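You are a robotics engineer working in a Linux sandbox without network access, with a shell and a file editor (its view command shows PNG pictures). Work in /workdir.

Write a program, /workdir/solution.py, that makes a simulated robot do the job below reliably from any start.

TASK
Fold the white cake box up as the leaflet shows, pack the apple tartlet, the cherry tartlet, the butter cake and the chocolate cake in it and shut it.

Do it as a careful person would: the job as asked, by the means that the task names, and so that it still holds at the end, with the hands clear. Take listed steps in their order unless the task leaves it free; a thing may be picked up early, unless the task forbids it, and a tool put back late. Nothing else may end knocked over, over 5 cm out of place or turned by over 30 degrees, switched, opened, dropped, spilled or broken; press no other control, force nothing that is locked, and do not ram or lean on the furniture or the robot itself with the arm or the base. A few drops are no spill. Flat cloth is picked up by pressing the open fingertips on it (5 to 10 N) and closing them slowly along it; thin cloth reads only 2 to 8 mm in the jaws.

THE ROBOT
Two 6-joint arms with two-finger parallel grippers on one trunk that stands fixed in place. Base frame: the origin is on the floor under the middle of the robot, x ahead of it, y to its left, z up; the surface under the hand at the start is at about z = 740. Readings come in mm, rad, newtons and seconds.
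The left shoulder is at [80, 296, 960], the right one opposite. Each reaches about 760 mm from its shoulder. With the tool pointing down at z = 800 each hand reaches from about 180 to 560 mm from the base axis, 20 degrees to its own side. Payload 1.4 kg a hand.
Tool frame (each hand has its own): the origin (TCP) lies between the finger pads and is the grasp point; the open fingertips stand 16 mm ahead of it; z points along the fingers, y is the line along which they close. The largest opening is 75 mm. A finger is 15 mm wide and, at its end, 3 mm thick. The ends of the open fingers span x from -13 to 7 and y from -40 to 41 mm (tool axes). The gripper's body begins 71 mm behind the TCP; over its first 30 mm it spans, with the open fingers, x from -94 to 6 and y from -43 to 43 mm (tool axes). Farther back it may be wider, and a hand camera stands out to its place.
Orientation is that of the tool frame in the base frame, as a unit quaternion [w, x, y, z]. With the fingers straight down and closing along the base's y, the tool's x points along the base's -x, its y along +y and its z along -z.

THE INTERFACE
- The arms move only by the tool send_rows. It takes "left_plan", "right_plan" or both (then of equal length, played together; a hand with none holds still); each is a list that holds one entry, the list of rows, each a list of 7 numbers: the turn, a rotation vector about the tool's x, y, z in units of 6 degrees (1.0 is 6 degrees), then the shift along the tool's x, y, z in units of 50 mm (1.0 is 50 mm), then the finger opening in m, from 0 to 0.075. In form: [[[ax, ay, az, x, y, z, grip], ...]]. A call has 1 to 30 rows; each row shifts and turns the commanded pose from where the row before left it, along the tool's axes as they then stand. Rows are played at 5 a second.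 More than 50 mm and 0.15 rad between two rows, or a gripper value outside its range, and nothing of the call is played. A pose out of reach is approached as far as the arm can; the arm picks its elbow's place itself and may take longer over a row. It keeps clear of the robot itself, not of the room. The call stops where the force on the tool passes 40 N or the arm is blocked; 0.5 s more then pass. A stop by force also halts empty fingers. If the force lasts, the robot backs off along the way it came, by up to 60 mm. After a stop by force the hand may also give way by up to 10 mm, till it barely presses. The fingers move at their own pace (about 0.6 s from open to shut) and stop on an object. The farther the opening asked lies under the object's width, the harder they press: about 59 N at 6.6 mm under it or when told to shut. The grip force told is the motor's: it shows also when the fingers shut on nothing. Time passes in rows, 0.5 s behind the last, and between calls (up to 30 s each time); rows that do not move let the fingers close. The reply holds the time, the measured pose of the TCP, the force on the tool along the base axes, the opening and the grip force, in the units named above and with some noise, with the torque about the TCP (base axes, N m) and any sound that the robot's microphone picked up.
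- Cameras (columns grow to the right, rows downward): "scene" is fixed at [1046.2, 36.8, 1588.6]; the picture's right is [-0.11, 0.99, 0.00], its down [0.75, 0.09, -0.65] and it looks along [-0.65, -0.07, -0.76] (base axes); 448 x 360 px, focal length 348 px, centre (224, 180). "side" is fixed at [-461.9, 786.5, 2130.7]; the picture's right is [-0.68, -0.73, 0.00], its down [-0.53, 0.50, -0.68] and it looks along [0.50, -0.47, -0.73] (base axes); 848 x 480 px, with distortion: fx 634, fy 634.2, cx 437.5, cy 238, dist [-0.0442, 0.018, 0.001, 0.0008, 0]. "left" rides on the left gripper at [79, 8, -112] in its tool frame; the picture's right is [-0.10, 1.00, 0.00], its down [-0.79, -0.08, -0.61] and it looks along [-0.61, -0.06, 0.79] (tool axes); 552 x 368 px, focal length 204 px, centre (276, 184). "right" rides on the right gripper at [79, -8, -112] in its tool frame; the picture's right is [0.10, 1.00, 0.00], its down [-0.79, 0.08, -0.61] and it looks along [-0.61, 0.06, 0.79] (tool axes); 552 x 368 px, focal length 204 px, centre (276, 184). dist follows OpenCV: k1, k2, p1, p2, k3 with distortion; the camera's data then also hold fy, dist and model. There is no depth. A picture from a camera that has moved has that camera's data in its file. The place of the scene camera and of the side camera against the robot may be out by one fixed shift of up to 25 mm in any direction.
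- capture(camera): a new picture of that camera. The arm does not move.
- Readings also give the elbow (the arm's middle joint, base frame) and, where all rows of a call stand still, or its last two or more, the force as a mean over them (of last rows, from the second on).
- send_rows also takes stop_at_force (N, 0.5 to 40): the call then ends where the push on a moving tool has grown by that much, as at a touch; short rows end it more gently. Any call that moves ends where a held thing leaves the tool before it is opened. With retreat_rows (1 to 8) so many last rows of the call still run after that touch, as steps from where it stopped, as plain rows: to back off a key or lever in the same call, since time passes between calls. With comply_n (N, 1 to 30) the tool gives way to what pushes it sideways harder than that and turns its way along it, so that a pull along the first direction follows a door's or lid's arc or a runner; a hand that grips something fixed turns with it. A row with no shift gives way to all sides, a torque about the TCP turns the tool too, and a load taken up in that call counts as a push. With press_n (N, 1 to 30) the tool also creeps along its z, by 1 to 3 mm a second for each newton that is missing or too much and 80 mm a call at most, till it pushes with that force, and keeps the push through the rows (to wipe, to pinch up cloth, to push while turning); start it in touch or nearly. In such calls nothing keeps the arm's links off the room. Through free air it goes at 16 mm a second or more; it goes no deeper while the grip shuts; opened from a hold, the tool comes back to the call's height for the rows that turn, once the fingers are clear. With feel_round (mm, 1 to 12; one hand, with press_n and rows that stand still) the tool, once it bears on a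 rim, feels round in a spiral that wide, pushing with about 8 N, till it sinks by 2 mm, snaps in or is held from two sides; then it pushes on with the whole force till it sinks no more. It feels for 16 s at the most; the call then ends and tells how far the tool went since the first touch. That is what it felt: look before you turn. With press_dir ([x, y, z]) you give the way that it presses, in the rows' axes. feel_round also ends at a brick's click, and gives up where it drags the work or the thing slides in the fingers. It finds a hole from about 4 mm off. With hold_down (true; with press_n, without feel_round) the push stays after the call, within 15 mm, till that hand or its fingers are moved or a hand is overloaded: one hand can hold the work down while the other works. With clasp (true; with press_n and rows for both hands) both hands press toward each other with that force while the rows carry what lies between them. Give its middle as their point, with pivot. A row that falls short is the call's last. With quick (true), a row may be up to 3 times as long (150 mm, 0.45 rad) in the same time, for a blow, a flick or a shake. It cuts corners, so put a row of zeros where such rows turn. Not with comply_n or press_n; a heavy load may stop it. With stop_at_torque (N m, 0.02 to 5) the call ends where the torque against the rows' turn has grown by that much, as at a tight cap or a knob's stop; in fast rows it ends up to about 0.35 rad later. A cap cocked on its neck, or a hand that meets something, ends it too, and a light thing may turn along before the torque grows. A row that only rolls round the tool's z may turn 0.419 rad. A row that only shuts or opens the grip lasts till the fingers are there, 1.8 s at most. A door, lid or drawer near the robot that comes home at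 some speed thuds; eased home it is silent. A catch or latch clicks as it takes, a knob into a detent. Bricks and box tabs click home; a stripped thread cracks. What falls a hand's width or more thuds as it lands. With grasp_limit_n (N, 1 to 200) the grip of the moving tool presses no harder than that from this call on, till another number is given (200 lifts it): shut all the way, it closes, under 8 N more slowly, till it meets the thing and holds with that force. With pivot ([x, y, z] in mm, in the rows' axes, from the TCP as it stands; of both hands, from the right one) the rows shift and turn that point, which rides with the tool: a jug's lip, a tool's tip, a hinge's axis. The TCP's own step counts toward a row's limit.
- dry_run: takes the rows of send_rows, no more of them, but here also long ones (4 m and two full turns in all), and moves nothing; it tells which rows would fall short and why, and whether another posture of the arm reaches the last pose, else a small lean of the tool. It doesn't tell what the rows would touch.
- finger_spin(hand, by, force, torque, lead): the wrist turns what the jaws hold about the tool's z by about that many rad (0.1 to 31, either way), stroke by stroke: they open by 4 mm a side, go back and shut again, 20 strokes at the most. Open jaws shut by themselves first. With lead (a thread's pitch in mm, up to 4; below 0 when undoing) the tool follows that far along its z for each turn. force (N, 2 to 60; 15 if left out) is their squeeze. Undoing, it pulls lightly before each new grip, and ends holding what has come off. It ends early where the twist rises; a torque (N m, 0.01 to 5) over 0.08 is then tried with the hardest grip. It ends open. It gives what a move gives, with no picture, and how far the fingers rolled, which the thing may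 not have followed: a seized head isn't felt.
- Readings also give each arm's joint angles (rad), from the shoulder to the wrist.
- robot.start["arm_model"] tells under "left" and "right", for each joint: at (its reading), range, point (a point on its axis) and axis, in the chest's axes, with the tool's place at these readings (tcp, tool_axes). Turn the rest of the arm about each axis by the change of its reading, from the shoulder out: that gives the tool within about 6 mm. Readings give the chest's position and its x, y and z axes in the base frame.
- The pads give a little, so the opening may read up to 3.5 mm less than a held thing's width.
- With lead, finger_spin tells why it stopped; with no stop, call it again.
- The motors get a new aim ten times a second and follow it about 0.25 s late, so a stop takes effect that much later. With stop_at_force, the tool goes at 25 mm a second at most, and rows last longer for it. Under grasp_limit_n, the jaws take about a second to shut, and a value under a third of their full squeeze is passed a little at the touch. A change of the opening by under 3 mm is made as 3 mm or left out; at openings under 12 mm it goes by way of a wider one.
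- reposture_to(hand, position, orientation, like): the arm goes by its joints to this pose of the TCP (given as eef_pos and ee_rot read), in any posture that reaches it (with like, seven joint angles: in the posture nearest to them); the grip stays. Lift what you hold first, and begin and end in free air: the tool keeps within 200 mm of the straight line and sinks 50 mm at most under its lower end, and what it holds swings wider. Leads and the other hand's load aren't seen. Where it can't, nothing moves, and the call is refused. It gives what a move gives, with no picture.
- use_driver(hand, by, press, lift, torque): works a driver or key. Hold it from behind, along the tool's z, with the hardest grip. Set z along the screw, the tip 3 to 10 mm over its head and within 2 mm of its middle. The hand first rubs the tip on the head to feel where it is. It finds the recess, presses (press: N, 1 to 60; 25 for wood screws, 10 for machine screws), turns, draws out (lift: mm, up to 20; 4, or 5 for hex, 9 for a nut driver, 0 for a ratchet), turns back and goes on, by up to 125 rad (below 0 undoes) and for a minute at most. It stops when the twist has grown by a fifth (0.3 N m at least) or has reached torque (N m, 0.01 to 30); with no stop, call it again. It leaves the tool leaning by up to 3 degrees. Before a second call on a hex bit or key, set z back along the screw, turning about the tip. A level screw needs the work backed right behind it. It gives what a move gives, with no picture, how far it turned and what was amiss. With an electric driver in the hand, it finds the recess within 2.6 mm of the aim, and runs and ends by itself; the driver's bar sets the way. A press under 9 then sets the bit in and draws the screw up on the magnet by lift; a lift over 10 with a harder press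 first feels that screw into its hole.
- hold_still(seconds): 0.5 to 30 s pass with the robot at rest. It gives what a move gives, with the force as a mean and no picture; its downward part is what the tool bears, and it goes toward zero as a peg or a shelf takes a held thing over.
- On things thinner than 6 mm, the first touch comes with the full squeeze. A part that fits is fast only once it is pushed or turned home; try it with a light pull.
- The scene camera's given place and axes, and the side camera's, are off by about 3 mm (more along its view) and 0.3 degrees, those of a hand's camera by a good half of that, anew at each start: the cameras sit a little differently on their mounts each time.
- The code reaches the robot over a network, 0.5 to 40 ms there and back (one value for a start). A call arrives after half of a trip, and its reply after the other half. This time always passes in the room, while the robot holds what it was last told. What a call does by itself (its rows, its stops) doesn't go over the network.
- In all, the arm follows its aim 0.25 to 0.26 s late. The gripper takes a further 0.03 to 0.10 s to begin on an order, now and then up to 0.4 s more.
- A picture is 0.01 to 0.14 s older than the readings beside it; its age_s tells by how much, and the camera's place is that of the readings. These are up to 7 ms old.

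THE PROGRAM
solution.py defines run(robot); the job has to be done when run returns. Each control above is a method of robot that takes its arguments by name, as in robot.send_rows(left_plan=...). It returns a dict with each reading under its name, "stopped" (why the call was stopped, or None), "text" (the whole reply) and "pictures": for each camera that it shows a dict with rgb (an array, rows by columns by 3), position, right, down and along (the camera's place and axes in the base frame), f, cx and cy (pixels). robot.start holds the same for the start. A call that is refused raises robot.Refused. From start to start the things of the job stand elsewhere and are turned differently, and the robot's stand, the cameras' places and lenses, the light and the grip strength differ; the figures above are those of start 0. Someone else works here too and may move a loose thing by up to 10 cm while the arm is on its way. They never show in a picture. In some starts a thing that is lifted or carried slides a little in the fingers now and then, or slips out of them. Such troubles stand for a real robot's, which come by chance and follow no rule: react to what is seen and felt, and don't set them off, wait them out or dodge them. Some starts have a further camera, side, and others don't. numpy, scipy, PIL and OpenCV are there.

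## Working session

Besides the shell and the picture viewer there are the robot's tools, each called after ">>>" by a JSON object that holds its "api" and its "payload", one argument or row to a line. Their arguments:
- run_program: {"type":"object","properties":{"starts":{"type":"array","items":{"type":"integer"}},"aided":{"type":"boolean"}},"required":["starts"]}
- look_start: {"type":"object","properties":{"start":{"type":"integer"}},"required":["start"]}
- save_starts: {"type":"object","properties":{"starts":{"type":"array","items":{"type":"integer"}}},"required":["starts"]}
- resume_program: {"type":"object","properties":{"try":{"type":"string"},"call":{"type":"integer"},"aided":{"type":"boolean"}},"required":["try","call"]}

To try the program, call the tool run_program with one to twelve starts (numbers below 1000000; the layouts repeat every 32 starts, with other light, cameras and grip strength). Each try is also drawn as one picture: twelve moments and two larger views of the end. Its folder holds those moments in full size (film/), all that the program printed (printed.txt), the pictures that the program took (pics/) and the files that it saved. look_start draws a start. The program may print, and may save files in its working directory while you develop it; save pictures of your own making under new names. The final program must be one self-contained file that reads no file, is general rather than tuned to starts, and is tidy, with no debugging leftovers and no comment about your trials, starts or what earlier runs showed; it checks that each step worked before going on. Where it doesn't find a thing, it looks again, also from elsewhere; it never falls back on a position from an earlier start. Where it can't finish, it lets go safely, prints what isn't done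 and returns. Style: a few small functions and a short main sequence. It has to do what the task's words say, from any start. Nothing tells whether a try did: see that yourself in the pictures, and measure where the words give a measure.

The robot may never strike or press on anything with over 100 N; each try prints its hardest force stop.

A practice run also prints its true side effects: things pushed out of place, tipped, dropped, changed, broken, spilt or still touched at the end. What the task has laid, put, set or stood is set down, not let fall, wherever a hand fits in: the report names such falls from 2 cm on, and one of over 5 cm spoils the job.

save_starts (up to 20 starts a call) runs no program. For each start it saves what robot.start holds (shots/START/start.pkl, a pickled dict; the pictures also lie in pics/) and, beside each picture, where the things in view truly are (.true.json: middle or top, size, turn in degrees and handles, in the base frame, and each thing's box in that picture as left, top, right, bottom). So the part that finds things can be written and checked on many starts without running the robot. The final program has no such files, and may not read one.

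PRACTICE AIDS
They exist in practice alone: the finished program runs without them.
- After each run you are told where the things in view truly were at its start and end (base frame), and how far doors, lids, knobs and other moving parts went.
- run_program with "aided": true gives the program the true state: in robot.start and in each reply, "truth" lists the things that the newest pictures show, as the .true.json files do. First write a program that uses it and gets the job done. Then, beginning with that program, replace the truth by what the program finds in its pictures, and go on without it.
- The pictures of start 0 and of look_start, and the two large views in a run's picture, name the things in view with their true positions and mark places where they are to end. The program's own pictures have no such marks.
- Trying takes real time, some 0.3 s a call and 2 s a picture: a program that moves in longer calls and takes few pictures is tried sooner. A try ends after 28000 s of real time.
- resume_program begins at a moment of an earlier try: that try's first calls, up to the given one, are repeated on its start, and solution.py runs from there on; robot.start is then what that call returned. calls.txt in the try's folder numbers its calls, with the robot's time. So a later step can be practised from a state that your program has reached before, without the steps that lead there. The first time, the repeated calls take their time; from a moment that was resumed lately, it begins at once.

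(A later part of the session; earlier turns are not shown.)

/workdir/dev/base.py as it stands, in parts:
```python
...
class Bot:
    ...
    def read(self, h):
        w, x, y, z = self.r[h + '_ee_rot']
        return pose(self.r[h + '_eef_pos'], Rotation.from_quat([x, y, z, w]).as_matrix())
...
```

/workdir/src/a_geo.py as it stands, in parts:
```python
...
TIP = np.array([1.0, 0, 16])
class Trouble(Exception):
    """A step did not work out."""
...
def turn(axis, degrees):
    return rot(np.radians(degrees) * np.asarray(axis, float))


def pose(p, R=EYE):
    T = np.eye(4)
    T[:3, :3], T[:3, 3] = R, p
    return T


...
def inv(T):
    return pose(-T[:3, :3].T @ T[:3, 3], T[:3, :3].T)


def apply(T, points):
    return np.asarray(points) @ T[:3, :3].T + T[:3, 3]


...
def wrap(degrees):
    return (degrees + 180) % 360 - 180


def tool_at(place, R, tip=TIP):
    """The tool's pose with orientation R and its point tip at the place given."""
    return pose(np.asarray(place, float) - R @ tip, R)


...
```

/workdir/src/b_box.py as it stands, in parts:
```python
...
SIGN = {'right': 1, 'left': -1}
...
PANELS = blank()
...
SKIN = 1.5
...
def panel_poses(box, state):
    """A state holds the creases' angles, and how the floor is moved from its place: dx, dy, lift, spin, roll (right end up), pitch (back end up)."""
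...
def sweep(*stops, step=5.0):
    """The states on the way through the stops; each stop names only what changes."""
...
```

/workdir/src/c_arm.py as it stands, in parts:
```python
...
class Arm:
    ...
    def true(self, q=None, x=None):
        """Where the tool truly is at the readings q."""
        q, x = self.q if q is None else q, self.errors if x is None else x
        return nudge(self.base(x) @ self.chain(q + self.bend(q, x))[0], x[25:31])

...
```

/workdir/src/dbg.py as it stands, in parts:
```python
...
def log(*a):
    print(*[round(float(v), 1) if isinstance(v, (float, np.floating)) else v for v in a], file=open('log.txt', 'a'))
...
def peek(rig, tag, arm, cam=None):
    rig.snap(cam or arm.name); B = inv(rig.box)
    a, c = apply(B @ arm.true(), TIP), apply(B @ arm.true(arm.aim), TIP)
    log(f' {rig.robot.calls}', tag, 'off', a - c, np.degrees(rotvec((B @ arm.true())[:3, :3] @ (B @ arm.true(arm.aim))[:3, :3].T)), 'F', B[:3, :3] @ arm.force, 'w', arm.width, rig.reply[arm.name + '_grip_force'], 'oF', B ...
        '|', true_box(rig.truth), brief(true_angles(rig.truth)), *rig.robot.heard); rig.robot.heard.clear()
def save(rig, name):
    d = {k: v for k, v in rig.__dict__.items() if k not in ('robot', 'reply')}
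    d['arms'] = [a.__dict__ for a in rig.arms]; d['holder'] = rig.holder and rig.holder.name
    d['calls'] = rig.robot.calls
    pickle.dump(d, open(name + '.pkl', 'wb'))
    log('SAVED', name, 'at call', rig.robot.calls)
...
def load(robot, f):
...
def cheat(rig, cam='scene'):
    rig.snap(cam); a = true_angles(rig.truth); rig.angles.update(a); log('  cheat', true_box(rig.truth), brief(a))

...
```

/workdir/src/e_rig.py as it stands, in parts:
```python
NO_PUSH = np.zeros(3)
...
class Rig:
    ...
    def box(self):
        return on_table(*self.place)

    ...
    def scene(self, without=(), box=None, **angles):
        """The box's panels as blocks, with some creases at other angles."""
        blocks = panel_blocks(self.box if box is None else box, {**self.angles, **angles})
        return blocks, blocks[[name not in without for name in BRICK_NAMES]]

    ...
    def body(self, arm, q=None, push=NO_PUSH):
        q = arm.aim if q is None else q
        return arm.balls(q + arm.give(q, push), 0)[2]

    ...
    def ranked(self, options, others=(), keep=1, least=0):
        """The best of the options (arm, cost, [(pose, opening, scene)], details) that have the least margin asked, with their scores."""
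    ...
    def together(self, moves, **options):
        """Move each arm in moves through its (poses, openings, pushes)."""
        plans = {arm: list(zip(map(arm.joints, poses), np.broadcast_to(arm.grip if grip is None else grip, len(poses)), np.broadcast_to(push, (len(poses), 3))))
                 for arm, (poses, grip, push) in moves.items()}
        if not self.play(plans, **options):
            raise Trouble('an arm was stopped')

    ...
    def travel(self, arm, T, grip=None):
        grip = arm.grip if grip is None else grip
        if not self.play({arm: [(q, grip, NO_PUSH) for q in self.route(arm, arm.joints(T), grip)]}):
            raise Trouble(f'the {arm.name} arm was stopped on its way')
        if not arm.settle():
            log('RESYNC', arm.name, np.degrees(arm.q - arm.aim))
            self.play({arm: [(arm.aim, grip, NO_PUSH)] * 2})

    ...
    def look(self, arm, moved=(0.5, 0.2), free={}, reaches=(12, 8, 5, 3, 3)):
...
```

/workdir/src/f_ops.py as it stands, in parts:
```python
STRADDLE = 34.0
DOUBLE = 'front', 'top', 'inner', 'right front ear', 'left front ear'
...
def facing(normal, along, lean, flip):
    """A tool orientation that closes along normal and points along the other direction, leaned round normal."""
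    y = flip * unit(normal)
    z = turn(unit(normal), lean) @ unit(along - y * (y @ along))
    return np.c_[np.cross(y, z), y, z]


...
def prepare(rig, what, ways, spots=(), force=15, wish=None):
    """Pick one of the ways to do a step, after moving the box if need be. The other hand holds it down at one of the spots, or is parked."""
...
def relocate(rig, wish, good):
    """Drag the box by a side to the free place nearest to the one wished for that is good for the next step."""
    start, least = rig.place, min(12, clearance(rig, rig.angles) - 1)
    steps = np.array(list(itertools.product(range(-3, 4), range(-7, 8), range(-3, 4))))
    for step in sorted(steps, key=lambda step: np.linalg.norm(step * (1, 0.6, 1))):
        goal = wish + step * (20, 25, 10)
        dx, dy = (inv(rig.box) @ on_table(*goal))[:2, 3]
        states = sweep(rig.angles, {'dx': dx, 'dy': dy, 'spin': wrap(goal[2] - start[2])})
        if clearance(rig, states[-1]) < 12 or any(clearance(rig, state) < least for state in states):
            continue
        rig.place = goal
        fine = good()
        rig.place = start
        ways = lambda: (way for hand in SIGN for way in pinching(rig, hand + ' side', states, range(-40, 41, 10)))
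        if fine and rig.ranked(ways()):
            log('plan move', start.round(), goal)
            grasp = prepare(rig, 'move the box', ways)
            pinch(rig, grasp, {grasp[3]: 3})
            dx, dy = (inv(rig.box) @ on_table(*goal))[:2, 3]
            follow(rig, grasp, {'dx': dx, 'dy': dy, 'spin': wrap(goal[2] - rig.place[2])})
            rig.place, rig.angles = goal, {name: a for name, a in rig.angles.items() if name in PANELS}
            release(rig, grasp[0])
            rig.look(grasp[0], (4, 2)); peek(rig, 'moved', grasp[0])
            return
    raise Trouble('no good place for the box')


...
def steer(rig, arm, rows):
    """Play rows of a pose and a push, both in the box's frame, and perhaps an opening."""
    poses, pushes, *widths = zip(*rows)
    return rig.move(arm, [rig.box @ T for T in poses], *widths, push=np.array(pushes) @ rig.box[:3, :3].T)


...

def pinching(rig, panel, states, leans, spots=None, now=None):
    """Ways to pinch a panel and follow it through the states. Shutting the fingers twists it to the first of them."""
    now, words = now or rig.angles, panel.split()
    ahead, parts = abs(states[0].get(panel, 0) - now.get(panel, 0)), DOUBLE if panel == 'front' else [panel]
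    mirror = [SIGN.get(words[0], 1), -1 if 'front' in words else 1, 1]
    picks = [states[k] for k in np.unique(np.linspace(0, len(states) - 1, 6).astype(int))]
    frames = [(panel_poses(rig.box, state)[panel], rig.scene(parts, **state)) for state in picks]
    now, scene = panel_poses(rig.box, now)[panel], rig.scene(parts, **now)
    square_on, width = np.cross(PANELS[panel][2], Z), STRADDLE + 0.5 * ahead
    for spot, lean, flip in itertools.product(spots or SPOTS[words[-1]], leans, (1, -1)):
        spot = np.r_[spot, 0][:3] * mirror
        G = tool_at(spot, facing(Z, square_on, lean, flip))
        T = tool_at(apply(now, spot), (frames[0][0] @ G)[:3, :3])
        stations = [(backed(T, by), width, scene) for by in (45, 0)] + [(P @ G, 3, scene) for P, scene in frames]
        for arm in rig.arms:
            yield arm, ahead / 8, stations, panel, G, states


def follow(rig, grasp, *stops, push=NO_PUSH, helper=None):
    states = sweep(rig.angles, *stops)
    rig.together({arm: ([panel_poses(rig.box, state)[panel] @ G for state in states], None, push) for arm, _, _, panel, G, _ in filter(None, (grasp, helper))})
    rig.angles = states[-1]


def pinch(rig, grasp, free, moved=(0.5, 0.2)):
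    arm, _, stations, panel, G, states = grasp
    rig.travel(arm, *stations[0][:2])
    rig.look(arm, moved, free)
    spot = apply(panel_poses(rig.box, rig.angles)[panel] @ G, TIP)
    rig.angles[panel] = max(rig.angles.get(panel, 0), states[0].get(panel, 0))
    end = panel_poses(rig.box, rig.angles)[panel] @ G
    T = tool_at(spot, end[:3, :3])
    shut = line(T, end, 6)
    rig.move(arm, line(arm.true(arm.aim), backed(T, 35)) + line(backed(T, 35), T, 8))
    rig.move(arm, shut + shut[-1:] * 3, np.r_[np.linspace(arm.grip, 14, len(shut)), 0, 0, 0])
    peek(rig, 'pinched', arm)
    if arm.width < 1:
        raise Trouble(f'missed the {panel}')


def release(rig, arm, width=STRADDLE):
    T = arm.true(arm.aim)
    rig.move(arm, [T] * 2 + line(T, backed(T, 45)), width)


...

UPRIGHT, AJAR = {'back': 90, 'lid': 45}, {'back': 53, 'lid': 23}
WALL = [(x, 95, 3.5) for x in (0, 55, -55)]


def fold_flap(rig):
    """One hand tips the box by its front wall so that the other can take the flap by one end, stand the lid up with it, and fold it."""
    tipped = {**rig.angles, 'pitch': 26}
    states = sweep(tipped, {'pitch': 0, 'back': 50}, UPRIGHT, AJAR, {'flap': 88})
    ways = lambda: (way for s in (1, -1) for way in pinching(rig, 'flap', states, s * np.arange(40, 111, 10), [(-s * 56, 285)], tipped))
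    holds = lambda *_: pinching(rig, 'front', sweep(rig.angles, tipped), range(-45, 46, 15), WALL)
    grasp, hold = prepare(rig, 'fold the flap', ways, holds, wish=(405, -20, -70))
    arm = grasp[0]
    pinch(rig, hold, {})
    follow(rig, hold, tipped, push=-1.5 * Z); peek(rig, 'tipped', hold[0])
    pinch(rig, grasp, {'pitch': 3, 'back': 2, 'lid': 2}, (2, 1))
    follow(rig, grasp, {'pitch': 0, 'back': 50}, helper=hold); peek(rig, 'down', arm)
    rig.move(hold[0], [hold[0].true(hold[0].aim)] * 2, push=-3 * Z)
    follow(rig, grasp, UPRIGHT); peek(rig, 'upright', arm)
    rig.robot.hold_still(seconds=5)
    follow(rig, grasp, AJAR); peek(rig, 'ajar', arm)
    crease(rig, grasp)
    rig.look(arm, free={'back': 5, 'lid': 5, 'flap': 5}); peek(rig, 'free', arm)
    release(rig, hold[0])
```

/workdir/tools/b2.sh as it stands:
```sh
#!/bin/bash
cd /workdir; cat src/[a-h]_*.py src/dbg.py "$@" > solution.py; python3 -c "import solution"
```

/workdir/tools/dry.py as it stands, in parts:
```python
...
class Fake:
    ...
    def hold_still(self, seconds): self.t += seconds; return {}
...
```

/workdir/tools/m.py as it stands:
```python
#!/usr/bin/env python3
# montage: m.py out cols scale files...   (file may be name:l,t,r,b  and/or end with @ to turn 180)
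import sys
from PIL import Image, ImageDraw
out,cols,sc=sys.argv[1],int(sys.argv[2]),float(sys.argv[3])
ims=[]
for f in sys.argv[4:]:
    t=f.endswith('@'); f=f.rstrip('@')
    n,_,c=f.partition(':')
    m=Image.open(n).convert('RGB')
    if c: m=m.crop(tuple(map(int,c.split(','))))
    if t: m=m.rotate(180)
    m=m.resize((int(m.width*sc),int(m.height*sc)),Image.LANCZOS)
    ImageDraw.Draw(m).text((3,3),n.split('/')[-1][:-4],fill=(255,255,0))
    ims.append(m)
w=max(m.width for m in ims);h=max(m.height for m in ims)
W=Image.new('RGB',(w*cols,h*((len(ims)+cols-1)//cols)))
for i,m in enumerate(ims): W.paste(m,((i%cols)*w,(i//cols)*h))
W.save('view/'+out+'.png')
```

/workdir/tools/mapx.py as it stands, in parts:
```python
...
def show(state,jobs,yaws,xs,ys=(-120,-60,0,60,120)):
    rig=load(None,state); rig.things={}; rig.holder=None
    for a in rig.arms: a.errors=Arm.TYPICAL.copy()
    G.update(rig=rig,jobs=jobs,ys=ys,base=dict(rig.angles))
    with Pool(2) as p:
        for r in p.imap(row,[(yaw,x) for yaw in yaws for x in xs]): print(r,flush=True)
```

>>> {"api": "resume_program", "payload": {
  "try": "038_start20",
  "call": 355,
  "aided": true
}}

```text
start 20: the program ran to its end; ended at 804 s after 44 calls; force stops 0; side effects: none; picture: runs/039_start20/film.png
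truly, at the start (base frame, mm): white cake box middle [403.0, 38.0, 741.0], turned -104.0 degrees; apple tartlet middle [360.0, 291.0, 757.0], turned 1.0 degrees; white cake box inside top [405.0, 38.0, 743.0], turned -104.0 degrees; cherry tartlet middle [359.0, 377.0, 757.0], turned 41.0 degrees; butter cake middle [294.0, -331.0, 757.0], turned -6.0 degrees; chocolate cake middle [380.0, -324.0, 757.0], turned 34.0 degrees; white cake box right side middle [377.0, -69.0, 741.0], turned to 0.0 degrees (shut 90.0, open 0.0); white cake box right front ear middle [280.0, -44.0, 741.0], turned to -0.0 degrees (shut 90.0, open 0.0); white cake box left front ear middle [333.0, 169.0, 741.0], turned to -0.0 degrees (shut 90.0, open 0.0); white cake box right back ear middle [471.0, -92.0, 741.0], turned to 0.0 degrees (shut 90.0, open 0.0); white cake box front wall middle [308.0, 62.0, 741.0], turned to -0.0 degrees (shut 90.0, open 0.0); white cake box wall top middle [282.0, 68.0, 741.0], turned to -0.0 degrees (shut 90.0, open 0.0); white cake box inner wall middle [257.0, 75.0, 741.0], turned to 0.0 degrees (shut 90.0, open 0.0); white cake box left side middle [430.0, 145.0, 741.0], turned to 0.0 degrees (shut 90.0, open 0.0); white cake box back wall middle [498.0, 15.0, 741.0], turned to -0.0 degrees (shut 90.0, open 0.0); tartlet board middle [359.0, 334.0, 744.0], turned 1.0 degrees
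truly, at the end (base frame, mm): white cake box middle [413.0, -27.0, 741.0], turned -71.0 degrees; apple tartlet middle [360.0, 291.0, 757.0], turned 1.0 degrees; white cake box inside top [414.0, -27.0, 743.0], turned -71.0 degrees; cherry tartlet middle [359.0, 377.0, 757.0], turned 41.0 degrees; butter cake middle [294.0, -331.0, 757.0], turned -6.0 degrees; chocolate cake middle [380.0, -324.0, 757.0], turned 34.0 degrees; white cake box wall top middle [345.0, -50.0, 789.0], turned to 87.7 degrees (shut 90.0, open 0.0); white cake box right front ear middle [364.0, -105.0, 765.0], turned to 89.6 degrees (shut 90.0, open 0.0); white cake box front wall middle [342.0, -52.0, 765.0], turned to 89.4 degrees (shut 90.0, open 0.0); white cake box inner wall middle [349.0, -49.0, 766.0], turned to 91.4 degrees (shut 90.0, open 0.0); white cake box right side middle [441.0, -109.0, 765.0], turned to 89.6 degrees (shut 90.0, open 0.0); white cake box left lid wing middle [524.0, 94.0, 832.0], turned to 102.0 degrees (shut 90.0, open 0.0); white cake box left side middle [384.0, 55.0, 765.0], turned to 89.3 degrees (shut 90.0, open 0.0); white cake box right back ear middle [499.0, -61.0, 765.0], turned to 90.2 degrees (shut 90.0, open 0.0); white cake box lid flap middle [598.0, 36.0, 893.0], turned to 43.0 degrees (shut 90.0, open 0.0); white cake box lid middle [561.0, 24.0, 819.0], turned to 25.4 degrees (shut 90.0, open 0.0)
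truly, parts that move: white cake box right side turns from 90 (shut) to 0 (open) degrees: 0 at the start, 0 to 89.6 on the way, 89.6 at the end; white cake box right front ear turns from 90 (shut) to 0 (open) degrees: -0 at the start, -0 to 89.6 on the way, 89.6 at the end; white cake box left front ear turns from 90 (shut) to 0 (open) degrees: -0 at the start, -0 to -0 on the way, -0 at the end; white cake box right back ear turns from 90 (shut) to 0 (open) degrees: 0 at the start, 0 to 91.8 on the way, 90.2 at the end; white cake box front wall turns from 90 (shut) to 0 (open) degrees: -0 at the start, -0 to 90.5 on the way, 89.4 at the end; white cake box wall top turns from 90 (shut) to 0 (open) degrees: -0 at the start, -0 to 90.2 on the way, 87.7 at the end; white cake box inner wall turns from 90 (shut) to 0 (open) degrees: 0 at the start, 0 to 92 on the way, 91.4 at the end; white cake box left side turns from 90 (shut) to 0 (open) degrees: 0 at the start, 0 to 89.3 on the way, 89.3 at the end
```

```bash
cd /workdir; tools/S
```

```text
plan move [343.  -5. -91.] [405 -20 -70]
plan move the box right 0.0 hold None
  look360 139 159 390 [-0.1 -0.1 -1.4 -0.  -0.2  0.4] right side:89.1/89.4
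 363 pinched off [ 3.9 -1.8 -0.8] [-0.4 -0.1 -0.2] F [0.6 0.  3.4] w 2.2 50.1 oF [-0.8  0.5  0.7] | [341. -11. 741. -90.   0.] rw=95.8
  look366 125 149 371 [-0.6  3.2  2.4 -0.1 -0.   0. ] 
 367 moved off [ 2.8 -2.8 -1.4] [-0.8 -0.  -0. ] F [-0.1 -0.2 -0.4] w 34.1 0.1 oF [1.1 1.7 0.2] | [403. -24. 742. -70.   0.] rw=95.8
plan fold the flap left 0.0 hold front
  look370 145 156 224 [ 2.2  0.9  1.2 -0.1 -0.4 -0.1] 
 373 pinched off [ 2.2 -2.3 -3.3] [-1.   0.5 -0.3] F [0.6 0.5 2.1] w 8.8 49.8 oF [1.  0.5 0.5] | [403. -24. 741. -70.   0.]
 375 tipped off [ 3.7 -6.3 -3.1] [-2.1  0.5 -0.7] F [0.5 0.3 0.7] w 8.8 50.2 oF [0.3 0.3 0.3] | [393. -30. 772. -71.  24.]
RESYNC left [ 0.1 -0.8  1.4 -0.8  0.1  0.5]
  look379 none
 382 pinched off [ 0.8  1.4 -1.1] [-0.   0.1  0.1] F [-1.  -0.4  1.4] w 2.0 50.5 oF [0.6 1.4 0. ] | [393. -30. 772. -71.  24.] lw=102.3
 384 down off [-5.1  9.6 -5. ] [0.6 0.2 1. ] F [-0.6  3.5 -0.9] w 2.0 49.7 oF [ 0.7 -3.3 -1. ] | [399. -25. 743. -70.   0.] bac=35.2 lw=102.3 lid=13.5
 387 upright off [-5.5 48.1 29.4] [-2.  -3.7  5.6] F [-1.7  6.   3.6] w 2.4 49.6 oF [-1.1  0.7  5.5] | [400. -22. 742. -66.   0.] fla=16.4 lw=102.2 lid=48.3 rw=95.7
 390 ajar off [-0.3 -2.   5.9] [ 1.1 -1.3 -1.6] F [-1.2 -1.4  2.2] w 2.2 49.5 oF [2.  1.4 2.8] | [420. -29. 748. -73.   4.] bac=42.4 fla=-11.6 lw=102.0 lid=45.3
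 392 bent off [-1.8  3.6 -1.6] [-1.  -0.2  0.4] F [-1.6 -0.7  1.2] w 2.2 50.0 oF [0.9 1.  2. ] | [416. -28. 747. -73.   3.] fla=80.0 lw=102.0 lid=44.7
  look396 38 60 283 [-5.3 10.5  0.8  1.5  1.8  0.4] back:67.8/29.0 lid:24.7/None flap:51.9/43.0
 397 free off [ 0.5  0.9 -3.7] [ 0.3 -0.1 -0.3] F [1.8 1.1 0.1] w 34.1 0.1 oF [0.9 0.8 2.8] | [415. -27. 746. -72.   3.] bac=29.0 fla=43.0 lw=102.0
  cheat [413. -27. 741. -71.   0.] fla=43.0 lw=102.0 lid=25.4
SAVED flap at call 399
```

```bash
cd /workdir; ls runs/039_start20/pics runs/039_start20/film | tr '\n' ' ' | sed 's/[0-9]*_[a-z]*.json//g'; cat runs/039_start20/calls.txt | tail -22 | tr '\n' ';'
```

```text
runs/039_start20/film: 00_633s.png 01_667s.png 02_667s.png 03_703s.png 04_703s.png 05_730s.png 06_730s.png 07_772s.png 08_772s.png 09_804s.png 10_804s.png 11_804s.png  runs/039_start20/pics:  411_scene.png  416_right.png  419_right.png  422_right.png  423_right.png  426_right.png  429_right.png  431_right.png  436_left.png  439_left.png  441_left.png  444_left.png  447_left.png  449_left.png  453_left.png  454_left.png  456_scene.png 378 773.9 s send_rows;379 773.9 s capture;380 775.7 s send_rows;381 777.2 s send_rows;382 777.2 s capture;383 780.1 s send_rows;384 780.1 s capture;385 781.0 s send_rows;386 783.6 s send_rows;387 783.6 s capture;388 789.1 s hold_still;389 791.4 s send_rows;390 791.4 s capture;391 795.7 s send_rows;392 795.7 s capture;393 798.2 s hold_still;394 800.6 s send_rows;395 802.5 s send_rows;396 802.5 s capture;397 802.6 s capture;398 804.3 s send_rows;399 804.3 s capture;
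```

```bash
cd /workdir; P=runs/039_start20/pics; python3 tools/m.py out 3 1 $P/436_left.png $P/441_left.png $P/444_left.png $P/447_left.png $P/453_left.png $P/456_scene.png
```

```text
(no output)
```

View /workdir/view/out.png

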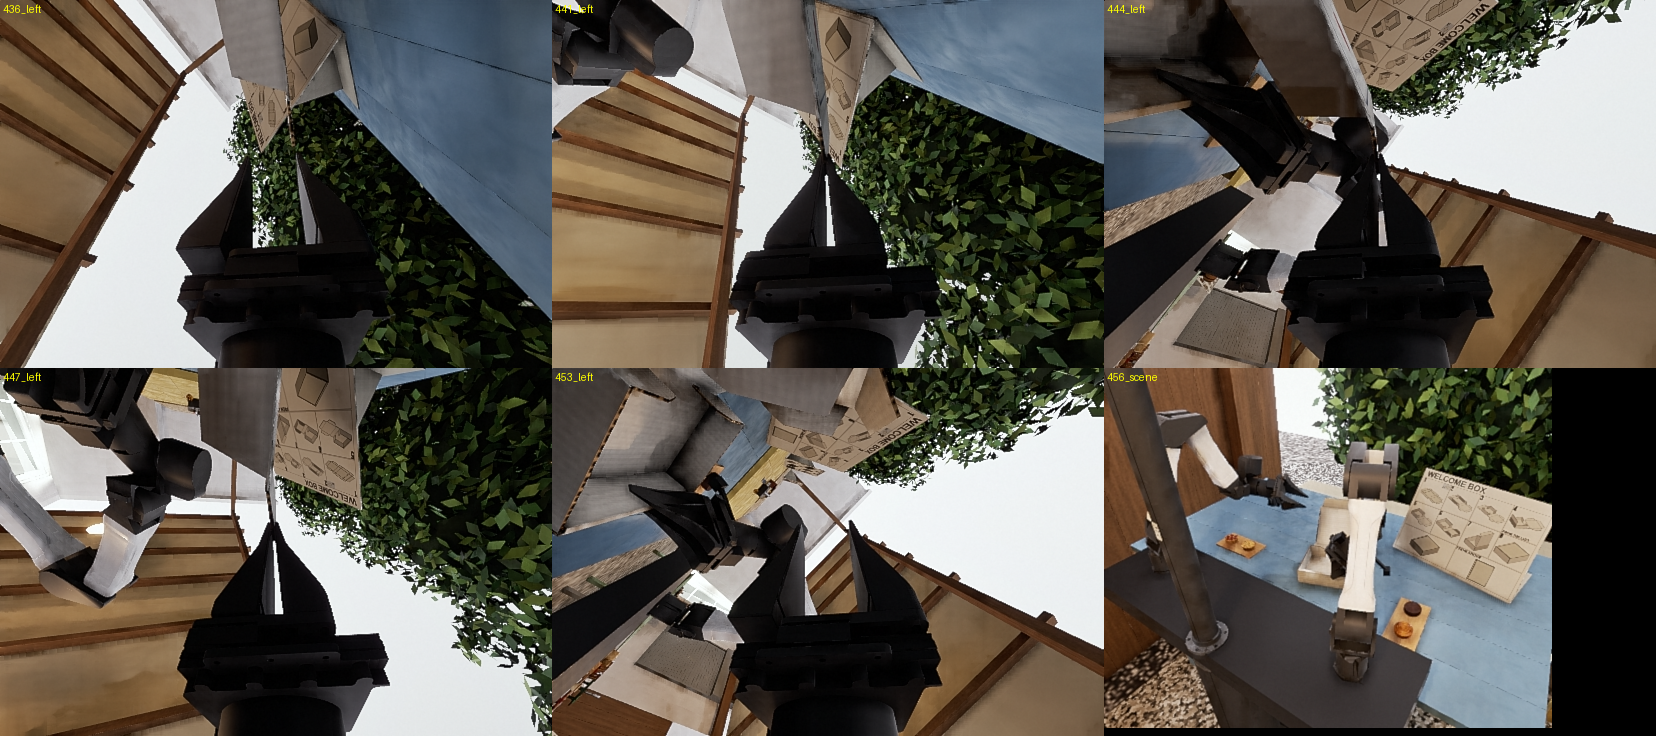

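```bash
cd /workdir
python3 - <<'E'
s=open('/workdir/src/f_ops.py').read()
i=s.index("UPRIGHT, AJAR =")
s=s[:i]+'''WALL = [(x, 95, 3.5) for x in (0, 55, -55)]


def braced(rig, holds, states):
    """The holds, checked also against where the other hand takes the box."""
    scenes = {}
    for arm, cost, stations, panel, *rest in holds:
        if panel not in scenes:
            scenes[panel] = [rig.scene(DOUBLE if panel == 'front' else [panel], **state) for state in states]
        yield arm, cost, stations + [(*stations[2][:2], scene) for scene in scenes[panel]], panel, *rest


def carried(rig, grasp):
    """Update the box's place and pitch from where the hand that pinches it has got to."""
    arm, _, _, panel, _, _ = grasp
    poses = panel_poses(rig.box, rig.angles)
    floor = arm.true() @ inv(arm.bite) @ inv(poses[panel]) @ poses['floor']
    yaw = np.degrees(np.arctan2(floor[1, 0], floor[0, 0]))
    rig.place = np.r_[(apply(floor, -74 * Y) + turn(Z, yaw) @ (74 * Y))[:2], rig.place[2] + wrap(yaw - rig.place[2])]
    pitched = {'pitch': np.degrees(np.arcsin(floor[2, 1]))} if rig.angles.get('pitch') else {}
    rig.angles = {name: a for name, a in rig.angles.items() if name in PANELS} | pitched


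def fold_flap(rig):
    """One hand tips the box by its front wall so that the other can take the flap by one end, stand the lid up with it, and fold it."""
    tipped = {**rig.angles, 'pitch': 26}
    states = sweep(tipped, {'pitch': 0, 'back': 50}, {'back': 90}, {'back': 55}, {'flap': 95})
    ways = lambda: (way for s in (1, -1) for way in pinching(rig, 'flap', states, s * np.arange(40, 111, 10), [(-s * 56, 285)], tipped, 60))
    holds = lambda: braced(rig, pinching(rig, 'front', sweep(rig.angles, tipped), range(-45, 46, 15), WALL), [{'back': 90, 'lid': 10}])
    grasp, hold = prepare(rig, 'fold the flap', ways, holds, wish=(405, -20, -70))
    arm = grasp[0]
    pinch(rig, hold, {})
    follow(rig, hold, {'pitch': 28}, push=-1.5 * Z); peek(rig, 'tipped', hold[0])
    carried(rig, hold); log('   carried', rig.place, rig.angles['pitch'])
    pinch(rig, grasp, None)
    follow(rig, grasp, {'pitch': 0, 'back': 50}, {'back': 92}, push=2, helper=hold); peek(rig, 'upright', arm)
    rig.robot.hold_still(seconds=6)
    follow(rig, grasp, {'back': 55}, helper=hold); peek(rig, 'ajar', arm)
    follow(rig, grasp, {'flap': 95}, push=-1.2); peek(rig, 'bent', arm)
    rig.robot.hold_still(seconds=4)
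    follow(rig, grasp, {'flap': 55})
    release(rig, arm); peek(rig, 'free', arm)
    carried(rig, hold)
    release(rig, hold[0])


def shutting(rig, states):
    """Ways for the open hand to push the lid over with one fingertip, so that the other ends behind the back wall."""
    frames = [panel_poses(np.eye(4), state)['lid'] for state in states]
    total = [state['back'] + state.get('lid', 0) for state in states]
    arms = np.interp(total, (95, 135), (118, 55))
    scenes = {k: rig.scene(('back', 'lid', 'flap', 'right wing', 'left wing', 'right back ear', 'left back ear'), **states[k]) for k in np.linspace(0, len(states) - 1, 7).astype(int)}
    pushes = [0.23e3 / (s + 47 * (state['back'] < 90)) * min(1, 0.3 + (a - total[0]) / 35) * F[:3, 2] for F, s, a, state in zip(frames, arms, total, states)]
    for arm, lean, flip in itertools.product(rig.arms, (0, -12, 12, -24, 24), (1, -1)):
        R = turn(X, -29) @ facing(Y, -Z, lean, flip)
        path = [tool_at(apply(F, [0, 120.7 + s, -SKIN - 5 * abs(R[2, 0])]), R, TIP - flip * 38 * Y) for F, s in zip(frames, arms)]
        stations = [(pose([0, 30, up]) @ path[0], 0) for up in (45, 0)] + [(path[k], k) for k in scenes]
        yield arm, abs(lean) / 3, [(rig.box @ T, 72, scenes[k]) for T, k in stations], path, pushes, flip


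def tucking(rig, arm, states):
    """Ways for the shut fingers to push the flap in."""
    frames = [panel_poses(np.eye(4), state)['flap'] for state in states]
    scenes = {k: rig.scene(('lid', 'flap', *DOUBLE), **states[k]) for k in (0, len(states) - 1)}
    for lean, flip in itertools.product((0, -12, 12, -24, 24), (1, -1)):
        R = turn(X, 15) @ facing(Y, -Z, lean, flip)
        path = [tool_at(apply(F, [0, 259 + 27 - 5 * abs(R[2, 0]), -SKIN]), R, TIP + flip * 2 * Y) for F in frames]
        stations = [(pose([0, -15, 35]) @ path[0], 0)] + [(path[k], k) for k in scenes]
        yield arm, abs(lean) / 3, [(rig.box @ T, 0, scenes[k]) for T, k in stations], path, [F[:3, 2] for F in frames]


def shut(rig):
    states = sweep(rig.angles, {'back': 90, 'lid': 8}, {'lid': 58}, {'lid': 67}, step=4)
    flaps = sweep(states[-1], {'flap': 112}, step=4)
    holds = lambda: braced(rig, (way for hand in SIGN for way in pinching(rig, hand + ' side', [rig.angles], SIGN[hand] * np.array([-20, -35, -50]), [(113, -30), (113, -45)])), states[-8:-3:2])
    option, hold = prepare(rig, 'shut the lid', lambda: shutting(rig, states), holds, wish=(390, 0, 0))
    arm, _, stations, path, pushes, flip = option
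    helper = hold[0]
    pinch(rig, hold, {})
    rig.travel(arm, *stations[0][:2]); peek(rig, 'behind', arm)
    rows = [(pose([0, y, z]) @ path[0], NO_PUSH) for y, z in ((30, 30), (30, 15), (30, 0), (20, 0), (10, 0))] + list(zip(path, pushes))
    steer(rig, arm, rows[:16]); peek(rig, 'up', arm)
    steer(rig, arm, rows[16:23]); peek(rig, 'over', arm)
    steer(rig, arm, rows[23:-3]); peek(rig, 'over', arm)
    rig.angles = states[-4]
    carried(rig, hold)
    release(rig, helper, 20); peek(rig, 'let go', arm)
    steer(rig, arm, rows[-3:]); peek(rig, 'ajar', arm)
    rig.angles = states[-1]
    best = rig.ranked(tucking(rig, helper, flaps), rig.body(arm))
    if not best:
        raise Trouble('no way to tuck the flap in')
    _, _, stations, arc, normals = best[0][1]
    rig.travel(helper, *stations[0][:2]); peek(rig, 'front', helper)
    rig.tmp = rig.arms.index(arm), path, pushes, flip, arc, normals, flaps; save(rig, 'ajar')
'''
s=s.replace("def pinching(rig, panel, states, leans, spots=None, now=None):","def pinching(rig, panel, states, leans, spots=None, now=None, width=STRADDLE):").replace("np.cross(PANELS[panel][2], Z), STRADDLE + 0.5 * ahead","np.cross(PANELS[panel][2], Z), width + 0.5 * ahead")
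s=s.replace('''    rig.together({arm: ([panel_poses(rig.box, state)[panel] @ G for state in states], None, push) for arm, _, _, panel, G, _ in filter(None, (grasp, helper))})
''','''    frames = [panel_poses(rig.box, state) for state in states]
    push = np.array([push * F['lid'][:3, 2] for F in frames]) if np.isscalar(push) else push
    rig.together({way[0]: ([F[way[3]] @ way[4] for F in frames], None, force) for way, force in ((grasp, push), (helper, -0.5 * push - 2 * Z)) if way})
''')
s=s.replace("    rig.look(arm, moved, free)\n    spot","    if free is not None:\n        rig.look(arm, moved, free)\n    spot")
s=s.replace("""        raise Trouble(f'missed the {panel}')
""","""        raise Trouble(f'missed the {panel}')
    arm.bite = inv(panel_poses(rig.box, rig.angles)[panel]) @ arm.true()
""")
s=s.replace("""            rig.place, rig.angles = goal, {name: a for name, a in rig.angles.items() if name in PANELS}
""","""            carried(rig, grasp)
""")
open('/workdir/src/f_ops.py','w').write(s)
E
cat > dev/g10.py <<'E'
def run(robot):
    rig = load(robot, '038_start20/bentr')
    fold_flap(rig); cheat(rig); save(rig, 'flap')
    shut(rig)
E
tools/b2.sh dev/g10.py; time python3 tools/dry.py -v 20; cd tools;  time python3 -c "
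from mapx import *
show('038_start20/bentr',[(shut,{'back':53,'flap':55})],(-60,-45,-30,-15,0,15),(340,380,420))"
```

```text
20: TROUBLE no good place for the box sim 68s cpu 139s
    plan move [343.  -5. -91.] [405 -20 -70]
    plan move the box right 0 hold None
    plan fold the flap left 0 hold front
  -60 340 -- -- -- -- --
  -60 380 -- -- -- -- --
  -60 420 -- -- -- -- --
  -45 340 -- -- -- -- --
  -45 380 -- -- -- -- --
  -45 420 -- -- -- -- --
  -30 340 -- -- -- -- --
  -30 380 -- -- -- -- --
  -30 420 -- -- -- -- --
  -15 340 -- -- -- -- --
  -15 380 -- -- -- -- --
  -15 420 -- -- -- -- --
    0 340 -- -- -- -- --
    0 380 -- -- -- -- --
    0 420 -- -- -- -- --
   15 340 -- -- -- -- --
   15 380 -- -- -- -- --
   15 420 -- -- -- -- --
real	2m18.941s
user	2m17.180s
sys	0m0.064s

real	0m12.663s
user	0m23.904s
sys	0m0.073s
```

```bash
cd /workdir && ls . src dev tools && wc -l src/*.py
```

```text
.:
dev
pics
runs
shots
solution.py
src
start0
tools
view

dev:
base.py
core.py
dbg.py
e1.py
e2.py
e3.py
e4.py
e5.py
e6.py
e7.py
e8.py
f1.py
f2.py
f3.py
f4.py
f5.py
f6.py
f_ops_old1.py
f_ops_old2.py
g1.py
g10.py
g2.py
g3.py
g4.py
g5.py
g6.py
g7.py
g8.py
g9.py
kin.py
none.py
rig.py
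vis.py
vis2.py

src:
a_geo.py
b_box.py
c_arm.py
d_vis.py
dbg.py
e_rig.py
f_ops.py

tools:
L
S
an1.py
an2.py
an3.py
an4.py
an5.py
an6.py
b.sh
b2.sh
beam.py
dry.py
fitcol.py
fitcol2.py
fitcol3.py
geom.py
m.py
map1.py
map2.py
map3.py
mapx.py
ortho.py
plan1.py
reach.py
summ.py
t1.py
t2.py
top.py
util.py
  109 src/a_geo.py
   73 src/b_box.py
  157 src/c_arm.py
   96 src/d_vis.py
   89 src/dbg.py
  184 src/e_rig.py
  490 src/f_ops.py
 1198 total
```

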